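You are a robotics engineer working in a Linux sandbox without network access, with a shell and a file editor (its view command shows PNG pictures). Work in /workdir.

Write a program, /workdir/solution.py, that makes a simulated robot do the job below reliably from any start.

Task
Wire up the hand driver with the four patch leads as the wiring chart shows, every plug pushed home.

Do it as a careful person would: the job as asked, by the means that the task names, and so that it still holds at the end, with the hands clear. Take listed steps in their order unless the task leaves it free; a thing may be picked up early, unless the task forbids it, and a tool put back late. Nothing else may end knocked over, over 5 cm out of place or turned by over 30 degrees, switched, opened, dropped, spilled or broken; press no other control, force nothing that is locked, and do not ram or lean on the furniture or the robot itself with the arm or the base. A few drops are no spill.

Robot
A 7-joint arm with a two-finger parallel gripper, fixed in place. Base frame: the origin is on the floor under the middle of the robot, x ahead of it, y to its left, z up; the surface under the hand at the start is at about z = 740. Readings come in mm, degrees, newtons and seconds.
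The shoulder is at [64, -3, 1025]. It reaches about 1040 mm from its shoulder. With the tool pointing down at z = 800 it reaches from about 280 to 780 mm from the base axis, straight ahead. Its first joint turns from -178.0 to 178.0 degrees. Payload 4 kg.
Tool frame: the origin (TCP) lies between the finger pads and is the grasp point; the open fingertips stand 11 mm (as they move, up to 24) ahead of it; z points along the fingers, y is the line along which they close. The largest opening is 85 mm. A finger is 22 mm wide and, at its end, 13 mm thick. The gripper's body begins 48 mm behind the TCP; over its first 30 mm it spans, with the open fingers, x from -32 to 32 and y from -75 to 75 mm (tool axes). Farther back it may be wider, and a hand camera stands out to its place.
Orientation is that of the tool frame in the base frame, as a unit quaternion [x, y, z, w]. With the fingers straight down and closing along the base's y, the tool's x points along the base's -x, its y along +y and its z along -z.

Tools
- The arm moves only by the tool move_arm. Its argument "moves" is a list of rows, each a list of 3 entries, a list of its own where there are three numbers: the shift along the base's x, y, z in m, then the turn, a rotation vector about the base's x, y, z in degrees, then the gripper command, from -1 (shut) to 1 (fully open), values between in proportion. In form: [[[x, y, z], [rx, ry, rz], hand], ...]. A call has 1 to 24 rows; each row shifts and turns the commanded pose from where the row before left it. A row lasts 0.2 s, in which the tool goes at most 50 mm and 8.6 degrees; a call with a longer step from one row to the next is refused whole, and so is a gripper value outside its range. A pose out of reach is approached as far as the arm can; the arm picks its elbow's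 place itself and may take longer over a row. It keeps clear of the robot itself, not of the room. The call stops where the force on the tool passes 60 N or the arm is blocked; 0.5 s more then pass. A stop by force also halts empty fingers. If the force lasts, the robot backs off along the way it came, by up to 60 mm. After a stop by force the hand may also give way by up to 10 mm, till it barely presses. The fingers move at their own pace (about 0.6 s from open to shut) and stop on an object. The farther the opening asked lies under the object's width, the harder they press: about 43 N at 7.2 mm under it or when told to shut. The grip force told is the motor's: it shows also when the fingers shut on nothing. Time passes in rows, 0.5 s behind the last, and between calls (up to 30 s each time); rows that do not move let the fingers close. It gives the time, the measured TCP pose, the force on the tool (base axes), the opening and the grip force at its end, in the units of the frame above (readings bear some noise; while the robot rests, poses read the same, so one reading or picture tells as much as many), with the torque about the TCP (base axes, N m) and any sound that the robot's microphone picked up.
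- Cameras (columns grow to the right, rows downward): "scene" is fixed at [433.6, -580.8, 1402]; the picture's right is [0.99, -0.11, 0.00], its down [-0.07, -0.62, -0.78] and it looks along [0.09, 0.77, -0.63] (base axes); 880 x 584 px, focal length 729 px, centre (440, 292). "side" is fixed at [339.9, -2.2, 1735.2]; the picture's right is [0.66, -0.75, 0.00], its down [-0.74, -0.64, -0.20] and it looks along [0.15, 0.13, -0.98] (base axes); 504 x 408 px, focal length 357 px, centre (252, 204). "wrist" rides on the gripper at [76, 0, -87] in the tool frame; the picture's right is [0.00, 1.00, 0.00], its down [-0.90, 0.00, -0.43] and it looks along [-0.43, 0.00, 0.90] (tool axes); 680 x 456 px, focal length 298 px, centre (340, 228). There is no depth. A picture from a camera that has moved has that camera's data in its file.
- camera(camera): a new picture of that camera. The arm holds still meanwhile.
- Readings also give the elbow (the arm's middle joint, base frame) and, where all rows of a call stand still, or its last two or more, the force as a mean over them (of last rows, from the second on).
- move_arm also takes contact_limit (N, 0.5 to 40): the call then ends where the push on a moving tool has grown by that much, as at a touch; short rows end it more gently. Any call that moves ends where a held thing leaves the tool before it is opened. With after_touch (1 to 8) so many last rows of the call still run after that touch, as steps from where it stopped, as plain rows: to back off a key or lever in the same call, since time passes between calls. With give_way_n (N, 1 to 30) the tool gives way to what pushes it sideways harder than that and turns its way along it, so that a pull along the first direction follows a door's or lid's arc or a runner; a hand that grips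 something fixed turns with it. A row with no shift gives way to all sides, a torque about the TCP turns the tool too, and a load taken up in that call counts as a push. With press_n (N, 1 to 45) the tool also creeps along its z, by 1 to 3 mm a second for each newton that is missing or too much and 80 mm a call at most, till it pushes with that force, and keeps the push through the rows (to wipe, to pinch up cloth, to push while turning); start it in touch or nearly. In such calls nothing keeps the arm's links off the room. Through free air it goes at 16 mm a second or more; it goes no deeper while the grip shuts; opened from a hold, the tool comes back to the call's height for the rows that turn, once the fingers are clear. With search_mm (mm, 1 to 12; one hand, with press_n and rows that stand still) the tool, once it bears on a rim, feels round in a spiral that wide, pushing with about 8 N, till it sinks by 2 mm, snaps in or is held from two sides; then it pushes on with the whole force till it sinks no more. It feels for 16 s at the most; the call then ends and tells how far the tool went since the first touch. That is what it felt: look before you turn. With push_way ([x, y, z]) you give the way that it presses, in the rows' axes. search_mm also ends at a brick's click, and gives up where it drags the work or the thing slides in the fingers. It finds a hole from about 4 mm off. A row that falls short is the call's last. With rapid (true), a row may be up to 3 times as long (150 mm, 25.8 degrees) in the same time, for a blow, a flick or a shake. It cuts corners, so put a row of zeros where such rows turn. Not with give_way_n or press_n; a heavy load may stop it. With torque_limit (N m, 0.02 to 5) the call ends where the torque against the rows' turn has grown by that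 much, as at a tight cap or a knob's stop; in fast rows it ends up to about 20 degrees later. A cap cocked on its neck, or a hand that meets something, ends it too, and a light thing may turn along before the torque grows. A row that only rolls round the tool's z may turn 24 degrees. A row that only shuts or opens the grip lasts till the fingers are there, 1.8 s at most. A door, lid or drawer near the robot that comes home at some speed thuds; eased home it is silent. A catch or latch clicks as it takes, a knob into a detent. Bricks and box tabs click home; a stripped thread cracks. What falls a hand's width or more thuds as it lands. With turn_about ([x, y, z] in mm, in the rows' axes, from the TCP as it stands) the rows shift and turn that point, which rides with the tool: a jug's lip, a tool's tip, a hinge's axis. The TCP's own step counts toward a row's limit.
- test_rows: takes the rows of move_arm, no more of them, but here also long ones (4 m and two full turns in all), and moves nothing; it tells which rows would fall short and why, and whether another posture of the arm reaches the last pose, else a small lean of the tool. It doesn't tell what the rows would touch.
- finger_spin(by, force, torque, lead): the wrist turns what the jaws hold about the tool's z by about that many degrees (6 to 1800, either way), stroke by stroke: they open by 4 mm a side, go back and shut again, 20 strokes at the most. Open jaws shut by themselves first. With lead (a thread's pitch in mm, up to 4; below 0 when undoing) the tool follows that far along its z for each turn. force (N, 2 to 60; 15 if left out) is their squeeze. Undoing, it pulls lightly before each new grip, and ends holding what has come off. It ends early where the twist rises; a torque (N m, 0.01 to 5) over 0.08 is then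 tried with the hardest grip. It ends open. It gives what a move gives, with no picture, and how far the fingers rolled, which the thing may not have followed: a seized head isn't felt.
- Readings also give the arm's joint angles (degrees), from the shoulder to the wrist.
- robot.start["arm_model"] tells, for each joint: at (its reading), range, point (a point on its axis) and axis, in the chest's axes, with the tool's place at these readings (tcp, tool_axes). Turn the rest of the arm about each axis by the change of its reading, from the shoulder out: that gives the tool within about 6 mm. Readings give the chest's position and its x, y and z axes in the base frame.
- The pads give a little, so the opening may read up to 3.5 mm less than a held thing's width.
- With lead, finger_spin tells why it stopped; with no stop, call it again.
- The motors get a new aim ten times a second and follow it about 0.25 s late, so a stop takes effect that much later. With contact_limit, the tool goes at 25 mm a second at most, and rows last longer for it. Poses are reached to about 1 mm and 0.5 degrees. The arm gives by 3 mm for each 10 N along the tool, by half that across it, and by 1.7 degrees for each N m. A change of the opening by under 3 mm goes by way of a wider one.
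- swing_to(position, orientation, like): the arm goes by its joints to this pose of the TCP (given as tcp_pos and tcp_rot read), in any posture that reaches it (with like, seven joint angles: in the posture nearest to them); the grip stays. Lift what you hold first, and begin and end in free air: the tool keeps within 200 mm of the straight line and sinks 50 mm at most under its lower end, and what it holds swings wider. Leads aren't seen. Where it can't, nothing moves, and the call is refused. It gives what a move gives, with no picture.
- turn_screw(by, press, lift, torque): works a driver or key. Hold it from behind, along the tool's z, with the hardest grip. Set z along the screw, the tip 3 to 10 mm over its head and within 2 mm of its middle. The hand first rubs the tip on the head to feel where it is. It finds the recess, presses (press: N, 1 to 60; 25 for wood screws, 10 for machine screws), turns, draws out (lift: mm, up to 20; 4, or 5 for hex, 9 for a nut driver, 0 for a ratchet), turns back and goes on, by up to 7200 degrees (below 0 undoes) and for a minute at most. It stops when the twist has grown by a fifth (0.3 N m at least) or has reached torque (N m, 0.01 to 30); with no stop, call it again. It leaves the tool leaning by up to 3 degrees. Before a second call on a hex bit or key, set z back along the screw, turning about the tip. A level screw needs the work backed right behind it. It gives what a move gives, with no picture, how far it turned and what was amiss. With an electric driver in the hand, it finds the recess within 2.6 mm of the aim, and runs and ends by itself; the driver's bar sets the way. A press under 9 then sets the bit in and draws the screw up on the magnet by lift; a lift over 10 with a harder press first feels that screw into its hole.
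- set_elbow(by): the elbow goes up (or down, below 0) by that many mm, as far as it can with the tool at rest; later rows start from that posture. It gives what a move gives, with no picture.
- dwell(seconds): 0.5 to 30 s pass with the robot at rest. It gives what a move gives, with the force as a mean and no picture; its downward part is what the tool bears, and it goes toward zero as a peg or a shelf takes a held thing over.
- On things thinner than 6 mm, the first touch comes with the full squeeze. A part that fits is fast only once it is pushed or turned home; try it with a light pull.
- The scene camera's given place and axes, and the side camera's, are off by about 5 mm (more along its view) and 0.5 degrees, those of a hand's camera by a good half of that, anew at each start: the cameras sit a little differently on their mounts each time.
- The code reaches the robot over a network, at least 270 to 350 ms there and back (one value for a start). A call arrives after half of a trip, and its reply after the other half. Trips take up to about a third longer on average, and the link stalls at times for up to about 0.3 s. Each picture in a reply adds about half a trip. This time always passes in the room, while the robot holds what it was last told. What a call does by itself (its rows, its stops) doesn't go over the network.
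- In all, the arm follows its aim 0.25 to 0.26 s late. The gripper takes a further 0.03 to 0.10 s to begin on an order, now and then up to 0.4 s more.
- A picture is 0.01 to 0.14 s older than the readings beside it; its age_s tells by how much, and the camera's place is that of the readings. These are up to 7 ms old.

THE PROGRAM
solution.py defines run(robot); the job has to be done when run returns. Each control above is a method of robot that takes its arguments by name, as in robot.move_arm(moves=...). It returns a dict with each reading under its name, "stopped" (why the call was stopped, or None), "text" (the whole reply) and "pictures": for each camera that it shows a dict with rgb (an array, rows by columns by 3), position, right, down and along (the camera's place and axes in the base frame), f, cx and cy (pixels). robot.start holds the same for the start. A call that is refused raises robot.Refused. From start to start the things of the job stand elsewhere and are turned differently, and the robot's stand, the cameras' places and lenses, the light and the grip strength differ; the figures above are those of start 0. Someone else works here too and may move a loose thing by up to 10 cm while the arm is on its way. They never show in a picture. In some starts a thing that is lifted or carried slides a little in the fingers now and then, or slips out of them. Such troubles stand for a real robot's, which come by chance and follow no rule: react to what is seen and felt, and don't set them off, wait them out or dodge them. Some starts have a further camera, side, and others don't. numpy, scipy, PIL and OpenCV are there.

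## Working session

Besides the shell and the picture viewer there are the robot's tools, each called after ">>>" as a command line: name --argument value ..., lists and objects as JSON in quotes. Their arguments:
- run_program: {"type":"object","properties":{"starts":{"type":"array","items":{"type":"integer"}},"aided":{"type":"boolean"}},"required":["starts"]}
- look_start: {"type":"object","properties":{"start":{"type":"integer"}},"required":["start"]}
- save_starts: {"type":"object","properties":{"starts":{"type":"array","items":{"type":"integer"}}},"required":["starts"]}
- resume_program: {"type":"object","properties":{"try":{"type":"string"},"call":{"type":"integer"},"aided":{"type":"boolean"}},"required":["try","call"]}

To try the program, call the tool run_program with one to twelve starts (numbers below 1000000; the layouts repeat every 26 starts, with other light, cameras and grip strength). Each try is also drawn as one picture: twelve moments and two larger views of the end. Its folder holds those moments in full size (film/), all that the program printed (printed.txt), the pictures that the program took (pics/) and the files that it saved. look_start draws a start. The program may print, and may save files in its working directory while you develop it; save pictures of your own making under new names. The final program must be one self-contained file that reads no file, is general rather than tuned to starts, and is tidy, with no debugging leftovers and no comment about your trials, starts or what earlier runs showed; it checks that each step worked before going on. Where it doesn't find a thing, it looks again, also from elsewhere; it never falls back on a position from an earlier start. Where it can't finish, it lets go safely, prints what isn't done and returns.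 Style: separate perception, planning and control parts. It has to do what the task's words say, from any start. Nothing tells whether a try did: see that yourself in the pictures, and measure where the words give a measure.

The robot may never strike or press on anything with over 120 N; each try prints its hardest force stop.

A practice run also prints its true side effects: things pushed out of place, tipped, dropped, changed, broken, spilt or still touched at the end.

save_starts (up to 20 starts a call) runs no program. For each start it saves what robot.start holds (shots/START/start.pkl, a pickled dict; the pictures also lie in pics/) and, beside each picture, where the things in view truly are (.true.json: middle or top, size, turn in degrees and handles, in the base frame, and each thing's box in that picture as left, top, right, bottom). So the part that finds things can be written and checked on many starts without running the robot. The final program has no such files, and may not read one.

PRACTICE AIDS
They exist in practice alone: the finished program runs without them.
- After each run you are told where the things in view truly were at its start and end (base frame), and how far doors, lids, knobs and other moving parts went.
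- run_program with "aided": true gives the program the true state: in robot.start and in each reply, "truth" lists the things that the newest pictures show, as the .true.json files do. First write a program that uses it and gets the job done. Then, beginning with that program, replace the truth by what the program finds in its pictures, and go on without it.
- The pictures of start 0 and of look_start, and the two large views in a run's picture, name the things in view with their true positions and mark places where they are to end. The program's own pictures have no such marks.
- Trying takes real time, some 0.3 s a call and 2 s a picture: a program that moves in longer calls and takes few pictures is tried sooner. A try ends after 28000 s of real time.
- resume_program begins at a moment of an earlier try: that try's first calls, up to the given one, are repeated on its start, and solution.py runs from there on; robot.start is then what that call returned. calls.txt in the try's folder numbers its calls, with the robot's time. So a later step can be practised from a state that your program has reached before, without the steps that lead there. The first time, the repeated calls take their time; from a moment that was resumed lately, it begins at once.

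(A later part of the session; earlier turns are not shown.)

View /workdir/runs/018_start2605/film.png

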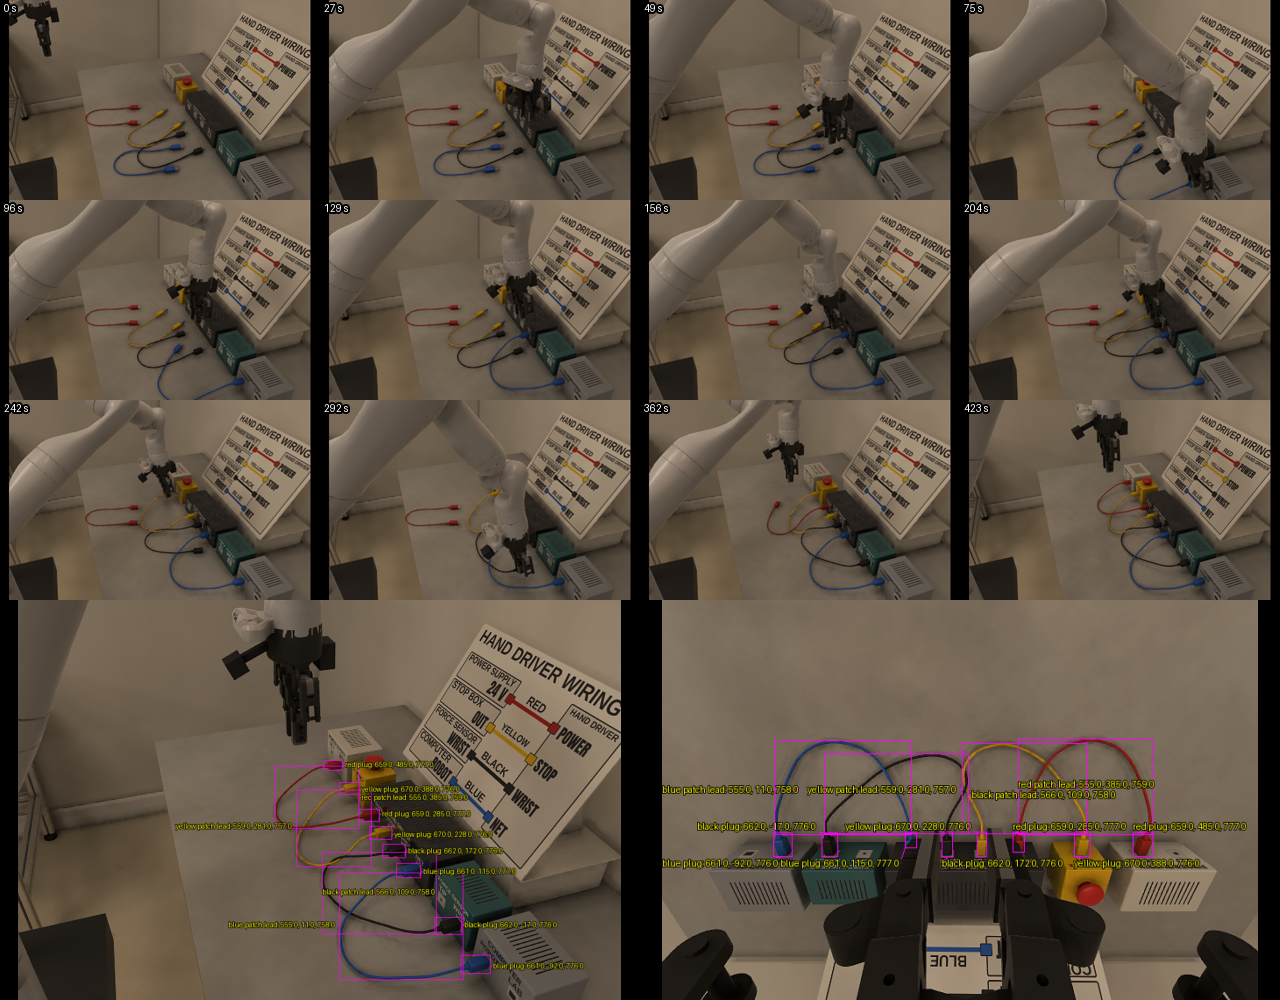

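>>> run_program --starts '[2612,2613,2614,2615,2616,2617,2618]'

```text
start 2612: the program ran to its end; ended at 509 s after 228 calls; force stops 0; side effects: none; picture: runs/019_start2612/film.png
truly, at the start (base frame, mm): red patch lead middle [422.0, 435.0, 743.0]; red plug middle [546.0, 441.0, 748.0], turned -111.0 degrees; red plug middle [511.0, 348.0, 748.0], turned -112.0 degrees; yellow patch lead middle [488.0, 318.0, 743.0]; yellow plug middle [613.0, 366.0, 748.0], turned -91.0 degrees; yellow plug middle [612.0, 266.0, 748.0], turned -91.0 degrees; black patch lead middle [461.0, 138.0, 743.0]; black plug middle [554.0, 224.0, 748.0], turned -70.0 degrees; black plug middle [588.0, 130.0, 748.0], turned -70.0 degrees; blue patch lead middle [476.0, 1.0, 743.0]; blue plug middle [574.0, 81.0, 748.0], turned -74.0 degrees; blue plug middle [602.0, -16.0, 748.0], turned -74.0 degrees
truly, at the end (base frame, mm): red patch lead middle [554.0, 435.0, 759.0]; red plug middle [659.0, 535.0, 776.0], turned -90.0 degrees; red plug middle [659.0, 335.0, 777.0], turned -90.0 degrees; yellow patch lead middle [551.0, 361.0, 757.0]; yellow plug middle [670.0, 438.0, 776.0], turned -90.0 degrees; yellow plug middle [670.0, 278.0, 776.0], turned -90.0 degrees; black patch lead middle [553.0, 127.0, 757.0]; black plug middle [662.0, 222.0, 776.0], turned -90.0 degrees; black plug middle [662.0, 33.0, 776.0], turned -90.0 degrees; blue patch lead middle [556.0, 63.0, 757.0]; blue plug middle [661.0, 165.0, 776.0], turned -90.0 degrees; blue plug middle [661.0, -42.0, 776.0], turned -90.0 degrees
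All four leads are plugged in.

start 2613: the program ran to its end; ended at 411 s after 187 calls; force stops 0; side effects: none; picture: runs/019_start2613/film.png
truly, at the start (base frame, mm): red patch lead middle [426.0, 338.0, 743.0]; red plug middle [494.0, 443.0, 748.0], turned -57.0 degrees; red plug middle [549.0, 359.0, 748.0], turned -57.0 degrees; yellow patch lead middle [393.0, 197.0, 743.0]; yellow plug middle [507.0, 267.0, 748.0], turned -81.0 degrees; yellow plug middle [523.0, 168.0, 748.0], turned -81.0 degrees; black patch lead middle [408.0, 78.0, 743.0]; black plug middle [528.0, 119.0, 748.0], turned -94.0 degrees; black plug middle [520.0, 19.0, 748.0], turned -94.0 degrees; blue patch lead middle [385.0, -85.0, 743.0]; blue plug middle [502.0, -38.0, 748.0], turned -91.0 degrees; blue plug middle [500.0, -138.0, 748.0], turned -91.0 degrees
truly, at the end (base frame, mm): red patch lead middle [504.0, 334.0, 760.0]; red plug middle [609.0, 435.0, 777.0], turned -90.0 degrees; red plug middle [609.0, 235.0, 776.0], turned -90.0 degrees; yellow patch lead middle [500.0, 257.0, 757.0]; yellow plug middle [620.0, 338.0, 776.0], turned -90.0 degrees; yellow plug middle [620.0, 178.0, 776.0], turned -90.0 degrees; black patch lead middle [503.0, 25.0, 757.0]; black plug middle [612.0, 122.0, 776.0], turned -90.0 degrees; black plug middle [612.0, -67.0, 776.0], turned -90.0 degrees; blue patch lead middle [506.0, -34.0, 759.0]; blue plug middle [611.0, 65.0, 776.0], turned -90.0 degrees; blue plug middle [611.0, -142.0, 777.0], turned -90.0 degrees
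All four leads are plugged in.

start 2614: the program ran to its end; ended at 412 s after 189 calls; force stops 0; side effects: none; picture: runs/019_start2614/film.png
truly, at the start (base frame, mm): red patch lead middle [414.0, 285.0, 743.0]; red plug middle [528.0, 335.0, 748.0], turned -90.0 degrees; red plug middle [529.0, 235.0, 748.0], turned -90.0 degrees; yellow patch lead middle [346.0, 100.0, 744.0]; yellow plug middle [453.0, 179.0, 748.0], turned -76.0 degrees; yellow plug middle [479.0, 83.0, 748.0], turned -76.0 degrees; black patch lead middle [388.0, 67.0, 743.0]; black plug middle [499.0, 128.0, 748.0], turned -84.0 degrees; black plug middle [509.0, 29.0, 748.0], turned -84.0 degrees; blue patch lead middle [289.0, -33.0, 743.0]; blue plug middle [413.0, -6.0, 748.0], turned -101.0 degrees; blue plug middle [394.0, -104.0, 748.0], turned -101.0 degrees
truly, at the end (base frame, mm): red patch lead middle [455.0, 336.0, 759.0]; red plug middle [559.0, 435.0, 777.0], turned -90.0 degrees; red plug middle [559.0, 235.0, 777.0], turned -90.0 degrees; yellow patch lead middle [450.0, 257.0, 758.0]; yellow plug middle [570.0, 338.0, 776.0], turned -90.0 degrees; yellow plug middle [570.0, 178.0, 776.0], turned -90.0 degrees; black patch lead middle [453.0, 27.0, 758.0]; black plug middle [562.0, 122.0, 776.0], turned -90.0 degrees; black plug middle [562.0, -67.0, 776.0], turned -90.0 degrees; blue patch lead middle [456.0, -39.0, 758.0]; blue plug middle [561.0, 65.0, 776.0], turned -90.0 degrees; blue plug middle [561.0, -142.0, 776.0], turned -90.0 degrees
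All four leads are plugged in.

start 2615: the program ran to its end; ended at 420 s after 183 calls; force stops 0; side effects: none; picture: runs/019_start2615/film.png
truly, at the start (base frame, mm): red patch lead middle [362.0, 347.0, 743.0]; red plug middle [461.0, 422.0, 748.0], turned -77.0 degrees; red plug middle [484.0, 325.0, 748.0], turned -77.0 degrees; yellow patch lead middle [393.0, 225.0, 743.0]; yellow plug middle [521.0, 266.0, 748.0], turned -94.0 degrees; yellow plug middle [514.0, 166.0, 748.0], turned -94.0 degrees; black patch lead middle [364.0, 46.0, 744.0]; black plug middle [464.0, 119.0, 748.0], turned -75.0 degrees; black plug middle [490.0, 23.0, 748.0], turned -75.0 degrees; blue patch lead middle [277.0, 72.0, 743.0]; blue plug middle [402.0, 61.0, 748.0], turned -118.0 degrees; blue plug middle [355.0, -27.0, 748.0], turned -118.0 degrees
truly, at the end (base frame, mm): red patch lead middle [454.0, 334.0, 760.0]; red plug middle [559.0, 435.0, 777.0], turned -90.0 degrees; red plug middle [559.0, 235.0, 777.0], turned -90.0 degrees; yellow patch lead middle [451.0, 261.0, 757.0]; yellow plug middle [570.0, 338.0, 776.0], turned -90.0 degrees; yellow plug middle [570.0, 178.0, 776.0], turned -90.0 degrees; black patch lead middle [453.0, 30.0, 758.0]; black plug middle [562.0, 122.0, 776.0], turned -90.0 degrees; black plug middle [562.0, -67.0, 776.0], turned -90.0 degrees; blue patch lead middle [456.0, -38.0, 758.0]; blue plug middle [561.0, 65.0, 776.0], turned -90.0 degrees; blue plug middle [561.0, -142.0, 777.0], turned -90.0 degrees
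All four leads are plugged in.

start 2616: the program ran to its end; ended at 408 s after 182 calls; force stops 0; side effects: none; picture: runs/019_start2616/film.png
truly, at the start (base frame, mm): red patch lead middle [390.0, 357.0, 744.0]; red plug middle [474.0, 448.0, 748.0], turned -66.0 degrees; red plug middle [514.0, 359.0, 748.0], turned -67.0 degrees; yellow patch lead middle [421.0, 275.0, 744.0]; yellow plug middle [554.0, 291.0, 748.0], turned -102.0 degrees; yellow plug middle [528.0, 195.0, 748.0], turned -105.0 degrees; black patch lead middle [418.0, 87.0, 743.0]; black plug middle [536.0, 132.0, 748.0], turned -93.0 degrees; black plug middle [532.0, 32.0, 748.0], turned -93.0 degrees; blue patch lead middle [385.0, -66.0, 743.0]; blue plug middle [510.0, -55.0, 748.0], turned -108.0 degrees; blue plug middle [479.0, -150.0, 748.0], turned -108.0 degrees
truly, at the end (base frame, mm): red patch lead middle [504.0, 334.0, 759.0]; red plug middle [609.0, 435.0, 777.0], turned -90.0 degrees; red plug middle [609.0, 235.0, 777.0], turned -90.0 degrees; yellow patch lead middle [500.0, 259.0, 758.0]; yellow plug middle [620.0, 338.0, 776.0], turned -90.0 degrees; yellow plug middle [619.0, 178.0, 776.0], turned -90.0 degrees; black patch lead middle [503.0, 28.0, 757.0]; black plug middle [612.0, 122.0, 776.0], turned -90.0 degrees; black plug middle [612.0, -67.0, 776.0], turned -90.0 degrees; blue patch lead middle [505.0, -38.0, 760.0]; blue plug middle [611.0, 65.0, 776.0], turned -90.0 degrees; blue plug middle [611.0, -142.0, 777.0], turned -90.0 degrees
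All four leads are plugged in.

start 2617: the program ran to its end; ended at 418 s after 187 calls; force stops 0; side effects: none; picture: runs/019_start2617/film.png
truly, at the start (base frame, mm): red patch lead middle [399.0, 311.0, 743.0]; red plug middle [493.0, 393.0, 748.0], turned -73.0 degrees; red plug middle [523.0, 297.0, 748.0], turned -73.0 degrees; yellow patch lead middle [424.0, 164.0, 743.0]; yellow plug middle [548.0, 213.0, 748.0], turned -90.0 degrees; yellow plug middle [548.0, 113.0, 748.0], turned -90.0 degrees; black patch lead middle [400.0, 46.0, 743.0]; black plug middle [525.0, 67.0, 748.0], turned -104.0 degrees; black plug middle [501.0, -30.0, 748.0], turned -104.0 degrees; blue patch lead middle [436.0, -119.0, 743.0]; blue plug middle [560.0, -95.0, 748.0], turned -102.0 degrees; blue plug middle [538.0, -192.0, 748.0], turned -102.0 degrees
truly, at the end (base frame, mm): red patch lead middle [504.0, 284.0, 760.0]; red plug middle [609.0, 385.0, 777.0], turned -90.0 degrees; red plug middle [609.0, 185.0, 776.0], turned -90.0 degrees; yellow patch lead middle [500.0, 211.0, 757.0]; yellow plug middle [620.0, 288.0, 776.0], turned -90.0 degrees; yellow plug middle [620.0, 128.0, 776.0], turned -90.0 degrees; black patch lead middle [503.0, -22.0, 757.0]; black plug middle [612.0, 72.0, 776.0], turned -90.0 degrees; black plug middle [612.0, -117.0, 776.0], turned -90.0 degrees; blue patch lead middle [505.0, -88.0, 759.0]; blue plug middle [611.0, 15.0, 776.0], turned -90.0 degrees; blue plug middle [611.0, -192.0, 777.0], turned -90.0 degrees
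All four leads are plugged in.

start 2618: the program ran to its end; ended at 414 s after 189 calls; force stops 0; side effects: none; picture: runs/019_start2618/film.png
truly, at the start (base frame, mm): red patch lead middle [445.0, 221.0, 743.0]; red plug middle [520.0, 321.0, 748.0], turned -62.0 degrees; red plug middle [571.0, 233.0, 748.0], turned -61.0 degrees; yellow patch lead middle [429.0, 230.0, 746.0]; yellow plug middle [554.0, 274.0, 748.0], turned -91.0 degrees; yellow plug middle [553.0, 175.0, 748.0], turned -93.0 degrees; black patch lead middle [441.0, 99.0, 743.0]; black plug middle [566.0, 125.0, 748.0], turned -105.0 degrees; black plug middle [544.0, 27.0, 748.0], turned -103.0 degrees; blue patch lead middle [455.0, -140.0, 743.0]; blue plug middle [540.0, -47.0, 748.0], turned -66.0 degrees; blue plug middle [581.0, -138.0, 748.0], turned -66.0 degrees
truly, at the end (base frame, mm): red patch lead middle [504.0, 336.0, 759.0]; red plug middle [609.0, 435.0, 777.0], turned -90.0 degrees; red plug middle [609.0, 235.0, 777.0], turned -90.0 degrees; yellow patch lead middle [500.0, 257.0, 757.0]; yellow plug middle [620.0, 338.0, 776.0], turned -90.0 degrees; yellow plug middle [620.0, 178.0, 776.0], turned -90.0 degrees; black patch lead middle [503.0, 28.0, 757.0]; black plug middle [612.0, 122.0, 776.0], turned -90.0 degrees; black plug middle [612.0, -67.0, 776.0], turned -90.0 degrees; blue patch lead middle [505.0, -38.0, 760.0]; blue plug middle [611.0, 65.0, 776.0], turned -90.0 degrees; blue plug middle [611.0, -142.0, 777.0], turned -90.0 degrees
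All four leads are plugged in.
```

>>> run_program --starts '[2619,2620,2621,2622,2623,2624,2625]'

```text
start 2619: the program ran to its end; ended at 431 s after 191 calls; force stops 0; side effects: none; picture: runs/020_start2619/film.png
truly, at the start (base frame, mm): red patch lead middle [452.0, 456.0, 743.0]; red plug middle [577.0, 463.0, 748.0], turned -110.0 degrees; red plug middle [542.0, 370.0, 748.0], turned -110.0 degrees; yellow patch lead middle [402.0, 302.0, 743.0]; yellow plug middle [532.0, 268.0, 748.0], turned -127.0 degrees; yellow plug middle [472.0, 188.0, 748.0], turned -127.0 degrees; black patch lead middle [407.0, 43.0, 743.0]; black plug middle [501.0, 128.0, 748.0], turned -71.0 degrees; black plug middle [533.0, 33.0, 748.0], turned -71.0 degrees; blue patch lead middle [312.0, -16.0, 744.0]; blue plug middle [409.0, 63.0, 748.0], turned -74.0 degrees; blue plug middle [437.0, -33.0, 748.0], turned -74.0 degrees
truly, at the end (base frame, mm): red patch lead middle [504.0, 334.0, 759.0]; red plug middle [610.0, 435.0, 776.0], turned -90.0 degrees; red plug middle [609.0, 235.0, 776.0], turned -91.0 degrees; yellow patch lead middle [501.0, 261.0, 757.0]; yellow plug middle [620.0, 338.0, 776.0], turned -90.0 degrees; yellow plug middle [620.0, 178.0, 776.0], turned -90.0 degrees; black patch lead middle [503.0, 29.0, 756.0]; black plug middle [612.0, 122.0, 776.0], turned -90.0 degrees; black plug middle [611.0, -67.0, 775.0], turned -90.0 degrees; blue patch lead middle [505.0, -38.0, 759.0]; blue plug middle [611.0, 65.0, 776.0], turned -90.0 degrees; blue plug middle [611.0, -142.0, 776.0], turned -90.0 degrees
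All four leads are plugged in.

start 2620: the program ran to its end; ended at 446 s after 195 calls; force stops 0; side effects: none; picture: runs/020_start2620/film.png
truly, at the start (base frame, mm): red patch lead middle [343.0, 360.0, 743.0]; red plug middle [462.0, 395.0, 748.0], turned -97.0 degrees; red plug middle [450.0, 296.0, 748.0], turned -97.0 degrees; yellow patch lead middle [400.0, 188.0, 744.0]; yellow plug middle [523.0, 241.0, 748.0], turned -89.0 degrees; yellow plug middle [525.0, 141.0, 748.0], turned -89.0 degrees; black patch lead middle [440.0, 137.0, 743.0]; black plug middle [556.0, 187.0, 748.0], turned -90.0 degrees; black plug middle [556.0, 87.0, 748.0], turned -90.0 degrees; blue patch lead middle [398.0, -20.0, 743.0]; blue plug middle [522.0, 3.0, 748.0], turned -103.0 degrees; blue plug middle [499.0, -94.0, 748.0], turned -103.0 degrees
truly, at the end (base frame, mm): red patch lead middle [504.0, 385.0, 759.0]; red plug middle [609.0, 485.0, 777.0], turned -90.0 degrees; red plug middle [609.0, 285.0, 777.0], turned -90.0 degrees; yellow patch lead middle [500.0, 309.0, 757.0]; yellow plug middle [619.0, 388.0, 776.0], turned -90.0 degrees; yellow plug middle [620.0, 228.0, 776.0], turned -90.0 degrees; black patch lead middle [503.0, 75.0, 757.0]; black plug middle [612.0, 172.0, 776.0], turned -90.0 degrees; black plug middle [612.0, -17.0, 776.0], turned -90.0 degrees; blue patch lead middle [505.0, 12.0, 760.0]; blue plug middle [611.0, 115.0, 776.0], turned -90.0 degrees; blue plug middle [611.0, -92.0, 777.0], turned -90.0 degrees
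All four leads are plugged in.

start 2621: the program ran to its end; ended at 438 s after 196 calls; force stops 0; side effects: none; picture: runs/020_start2621/film.png
truly, at the start (base frame, mm): red patch lead middle [358.0, 362.0, 743.0]; red plug middle [470.0, 417.0, 748.0], turned -88.0 degrees; red plug middle [474.0, 317.0, 748.0], turned -88.0 degrees; yellow patch lead middle [402.0, 239.0, 744.0]; yellow plug middle [532.0, 275.0, 748.0], turned -96.0 degrees; yellow plug middle [521.0, 175.0, 748.0], turned -96.0 degrees; black patch lead middle [378.0, 179.0, 743.0]; black plug middle [499.0, 219.0, 748.0], turned -95.0 degrees; black plug middle [490.0, 119.0, 748.0], turned -95.0 degrees; blue patch lead middle [426.0, -164.0, 743.0]; blue plug middle [506.0, -67.0, 748.0], turned -63.0 degrees; blue plug middle [552.0, -156.0, 748.0], turned -63.0 degrees
truly, at the end (base frame, mm): red patch lead middle [504.0, 336.0, 757.0]; red plug middle [609.0, 435.0, 777.0], turned -90.0 degrees; red plug middle [609.0, 235.0, 775.0], turned -92.0 degrees; yellow patch lead middle [525.0, 211.0, 761.0]; yellow plug middle [620.0, 338.0, 776.0], turned -90.0 degrees; yellow plug middle [620.0, 178.0, 776.0], turned -90.0 degrees; black patch lead middle [505.0, 38.0, 757.0]; black plug middle [612.0, 122.0, 776.0], turned -90.0 degrees; black plug middle [612.0, -67.0, 776.0], turned -90.0 degrees; blue patch lead middle [506.0, -39.0, 757.0]; blue plug middle [611.0, 65.0, 776.0], turned -90.0 degrees; blue plug middle [611.0, -142.0, 776.0], turned -90.0 degrees
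All four leads are plugged in.

start 2622: the program ran to its end; ended at 443 s after 189 calls; force stops 0; side effects: none; picture: runs/020_start2622/film.png
truly, at the start (base frame, mm): red patch lead middle [468.0, 312.0, 743.0]; red plug middle [537.0, 416.0, 748.0], turned -57.0 degrees; red plug middle [591.0, 332.0, 748.0], turned -57.0 degrees; yellow patch lead middle [440.0, 176.0, 743.0]; yellow plug middle [561.0, 234.0, 748.0], turned -87.0 degrees; yellow plug middle [567.0, 134.0, 748.0], turned -87.0 degrees; black patch lead middle [380.0, 62.0, 744.0]; black plug middle [459.0, 161.0, 748.0], turned -61.0 degrees; black plug middle [506.0, 73.0, 748.0], turned -62.0 degrees; blue patch lead middle [456.0, -116.0, 743.0]; blue plug middle [572.0, -65.0, 748.0], turned -90.0 degrees; blue plug middle [572.0, -165.0, 748.0], turned -90.0 degrees
truly, at the end (base frame, mm): red patch lead middle [504.0, 286.0, 759.0]; red plug middle [609.0, 385.0, 777.0], turned -90.0 degrees; red plug middle [609.0, 185.0, 776.0], turned -90.0 degrees; yellow patch lead middle [501.0, 206.0, 757.0]; yellow plug middle [620.0, 288.0, 776.0], turned -90.0 degrees; yellow plug middle [620.0, 128.0, 776.0], turned -90.0 degrees; black patch lead middle [502.0, -24.0, 758.0]; black plug middle [611.0, 72.0, 776.0], turned -89.0 degrees; black plug middle [612.0, -117.0, 776.0], turned -90.0 degrees; blue patch lead middle [506.0, -88.0, 758.0]; blue plug middle [611.0, 15.0, 777.0], turned -90.0 degrees; blue plug middle [611.0, -192.0, 776.0], turned -91.0 degrees
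All four leads are plugged in.

start 2623: the program ran to its end; ended at 475 s after 217 calls; force stops 0; side effects: none; picture: runs/020_start2623/film.png
truly, at the start (base frame, mm): red patch lead middle [413.0, 518.0, 743.0]; red plug middle [530.0, 560.0, 748.0], turned -94.0 degrees; red plug middle [523.0, 460.0, 748.0], turned -94.0 degrees; yellow patch lead middle [349.0, 286.0, 743.0]; yellow plug middle [454.0, 369.0, 748.0], turned -74.0 degrees; yellow plug middle [482.0, 273.0, 748.0], turned -74.0 degrees; black patch lead middle [397.0, 167.0, 743.0]; black plug middle [512.0, 219.0, 748.0], turned -89.0 degrees; black plug middle [514.0, 119.0, 748.0], turned -89.0 degrees; blue patch lead middle [360.0, 13.0, 743.0]; blue plug middle [477.0, 60.0, 748.0], turned -92.0 degrees; blue plug middle [475.0, -40.0, 748.0], turned -92.0 degrees
truly, at the end (base frame, mm): red patch lead middle [454.0, 435.0, 760.0]; red plug middle [559.0, 535.0, 777.0], turned -90.0 degrees; red plug middle [559.0, 335.0, 777.0], turned -90.0 degrees; yellow patch lead middle [450.0, 359.0, 756.0]; yellow plug middle [570.0, 438.0, 776.0], turned -90.0 degrees; yellow plug middle [570.0, 278.0, 776.0], turned -90.0 degrees; black patch lead middle [453.0, 129.0, 757.0]; black plug middle [562.0, 222.0, 776.0], turned -90.0 degrees; black plug middle [562.0, 33.0, 776.0], turned -90.0 degrees; blue patch lead middle [455.0, 61.0, 759.0]; blue plug middle [561.0, 165.0, 776.0], turned -89.0 degrees; blue plug middle [561.0, -42.0, 777.0], turned -91.0 degrees
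All four leads are plugged in.

start 2624: the program ran to its end; ended at 405 s after 182 calls; force stops 0; side effects: none; picture: runs/020_start2624/film.png
truly, at the start (base frame, mm): red patch lead middle [478.0, 321.0, 743.0]; red plug middle [592.0, 372.0, 748.0], turned -89.0 degrees; red plug middle [593.0, 272.0, 748.0], turned -89.0 degrees; yellow patch lead middle [483.0, 263.0, 744.0]; yellow plug middle [606.0, 316.0, 748.0], turned -89.0 degrees; yellow plug middle [608.0, 216.0, 748.0], turned -89.0 degrees; black patch lead middle [494.0, 140.0, 743.0]; black plug middle [618.0, 168.0, 748.0], turned -101.0 degrees; black plug middle [599.0, 70.0, 748.0], turned -101.0 degrees; blue patch lead middle [492.0, -128.0, 743.0]; blue plug middle [576.0, -34.0, 748.0], turned -65.0 degrees; blue plug middle [618.0, -125.0, 748.0], turned -65.0 degrees
truly, at the end (base frame, mm): red patch lead middle [555.0, 386.0, 757.0]; red plug middle [659.0, 485.0, 777.0], turned -90.0 degrees; red plug middle [660.0, 285.0, 776.0], turned -90.0 degrees; yellow patch lead middle [550.0, 307.0, 757.0]; yellow plug middle [670.0, 388.0, 776.0], turned -90.0 degrees; yellow plug middle [670.0, 228.0, 776.0], turned -90.0 degrees; black patch lead middle [553.0, 78.0, 757.0]; black plug middle [662.0, 172.0, 776.0], turned -90.0 degrees; black plug middle [662.0, -17.0, 776.0], turned -90.0 degrees; blue patch lead middle [555.0, 12.0, 759.0]; blue plug middle [661.0, 115.0, 776.0], turned -90.0 degrees; blue plug middle [661.0, -92.0, 777.0], turned -90.0 degrees
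All four leads are plugged in.

start 2625: the program ran to its end; ended at 427 s after 201 calls; force stops 0; side effects: none; picture: runs/020_start2625/film.png
truly, at the start (base frame, mm): red patch lead middle [442.0, 399.0, 743.0]; red plug middle [557.0, 447.0, 748.0], turned -91.0 degrees; red plug middle [555.0, 347.0, 748.0], turned -91.0 degrees; yellow patch lead middle [391.0, 236.0, 743.0]; yellow plug middle [514.0, 289.0, 748.0], turned -88.0 degrees; yellow plug middle [517.0, 189.0, 748.0], turned -88.0 degrees; black patch lead middle [375.0, 93.0, 743.0]; black plug middle [493.0, 139.0, 748.0], turned -92.0 degrees; black plug middle [489.0, 39.0, 748.0], turned -92.0 degrees; blue patch lead middle [377.0, -58.0, 743.0]; blue plug middle [503.0, -46.0, 748.0], turned -108.0 degrees; blue plug middle [472.0, -142.0, 748.0], turned -108.0 degrees
truly, at the end (base frame, mm): red patch lead middle [504.0, 336.0, 759.0]; red plug middle [609.0, 435.0, 777.0], turned -90.0 degrees; red plug middle [609.0, 235.0, 777.0], turned -91.0 degrees; yellow patch lead middle [500.0, 256.0, 757.0]; yellow plug middle [620.0, 338.0, 776.0], turned -90.0 degrees; yellow plug middle [620.0, 178.0, 776.0], turned -90.0 degrees; black patch lead middle [503.0, 25.0, 757.0]; black plug middle [612.0, 122.0, 776.0], turned -90.0 degrees; black plug middle [612.0, -67.0, 776.0], turned -90.0 degrees; blue patch lead middle [505.0, -38.0, 760.0]; blue plug middle [611.0, 65.0, 776.0], turned -90.0 degrees; blue plug middle [611.0, -142.0, 777.0], turned -91.0 degrees
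All four leads are plugged in.
```

```bash
cd /workdir && cmp solution.py final.py && echo "same as final.py" && wc -l solution.py && python -m py_compile solution.py && echo "compiles" && ls -l --time-style=full-iso solution.py && (grep -nE "\bopen\(|pickle|np\.load|imread|imwrite|truth" solution.py || echo "no file access, no truth") && ls -lt --time-style=full-iso runs | head -32
```

```text
same as final.py
1439 solution.py
compiles
-rw-r--r-- 1 agent agent 69308 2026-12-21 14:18:28.760614359 +0000 solution.py
no file access, no truth
total 480
drwxr-xr-x 4 agent agent 4096 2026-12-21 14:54:36.151506350 +0000 020_start2623
drwxr-xr-x 4 agent agent 4096 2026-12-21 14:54:33.991506221 +0000 020_start2621
drwxr-xr-x 4 agent agent 4096 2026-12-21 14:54:23.447505594 +0000 020_start2620
drwxr-xr-x 4 agent agent 4096 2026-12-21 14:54:17.403505235 +0000 020_start2619
drwxr-xr-x 4 agent agent 4096 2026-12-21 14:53:56.663504002 +0000 020_start2622
drwxr-xr-x 4 agent agent 4096 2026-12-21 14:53:50.779503653 +0000 020_start2625
drwxr-xr-x 4 agent agent 4096 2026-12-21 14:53:26.559502213 +0000 020_start2624
drwxr-xr-x 4 agent agent 4096 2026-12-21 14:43:36.159467118 +0000 019_start2612
drwxr-xr-x 4 agent agent 4096 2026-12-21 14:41:53.851461036 +0000 019_start2615
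drwxr-xr-x 4 agent agent 4096 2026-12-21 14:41:49.867460799 +0000 019_start2618
drwxr-xr-x 4 agent agent 4096 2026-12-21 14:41:35.959459973 +0000 019_start2613
drwxr-xr-x 4 agent agent 4096 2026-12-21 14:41:32.755459782 +0000 019_start2614
drwxr-xr-x 4 agent agent 4096 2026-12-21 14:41:26.223459394 +0000 019_start2617
drwxr-xr-x 4 agent agent 4096 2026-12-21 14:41:17.111458852 +0000 019_start2616
drwxr-xr-x 4 agent agent 4096 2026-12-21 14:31:06.719422569 +0000 018_start2602
drwxr-xr-x 4 agent agent 4096 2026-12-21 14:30:17.543419646 +0000 018_start2610
drwxr-xr-x 4 agent agent 4096 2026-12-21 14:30:03.151418790 +0000 018_start2604
drwxr-xr-x 4 agent agent 4096 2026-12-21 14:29:29.219416773 +0000 018_start2603
drwxr-xr-x 4 agent agent 4096 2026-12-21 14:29:20.387416248 +0000 018_start2607
drwxr-xr-x 4 agent agent 4096 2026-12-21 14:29:19.131416173 +0000 018_start2605
drwxr-xr-x 4 agent agent 4096 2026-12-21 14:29:15.375415950 +0000 018_start2608
drwxr-xr-x 4 agent agent 4096 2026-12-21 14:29:01.043415098 +0000 018_start2601
drwxr-xr-x 4 agent agent 4096 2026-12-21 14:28:58.187414928 +0000 018_start2600
drwxr-xr-x 4 agent agent 4096 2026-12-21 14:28:47.419414288 +0000 018_start2606
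drwxr-xr-x 4 agent agent 4096 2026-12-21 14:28:44.755414130 +0000 018_start2611
drwxr-xr-x 4 agent agent 4096 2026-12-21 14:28:36.131413617 +0000 018_start2609
drwxr-xr-x 4 agent agent 4096 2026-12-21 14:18:16.183376766 +0000 017_start26
drwxr-xr-x 4 agent agent 4096 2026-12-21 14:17:48.539375123 +0000 017_start31
drwxr-xr-x 4 agent agent 4096 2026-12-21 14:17:26.659373822 +0000 017_start34
drwxr-xr-x 4 agent agent 4096 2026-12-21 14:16:32.187370584 +0000 017_start42
drwxr-xr-x 4 agent agent 4096 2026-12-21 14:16:28.743370379 +0000 017_start45
```

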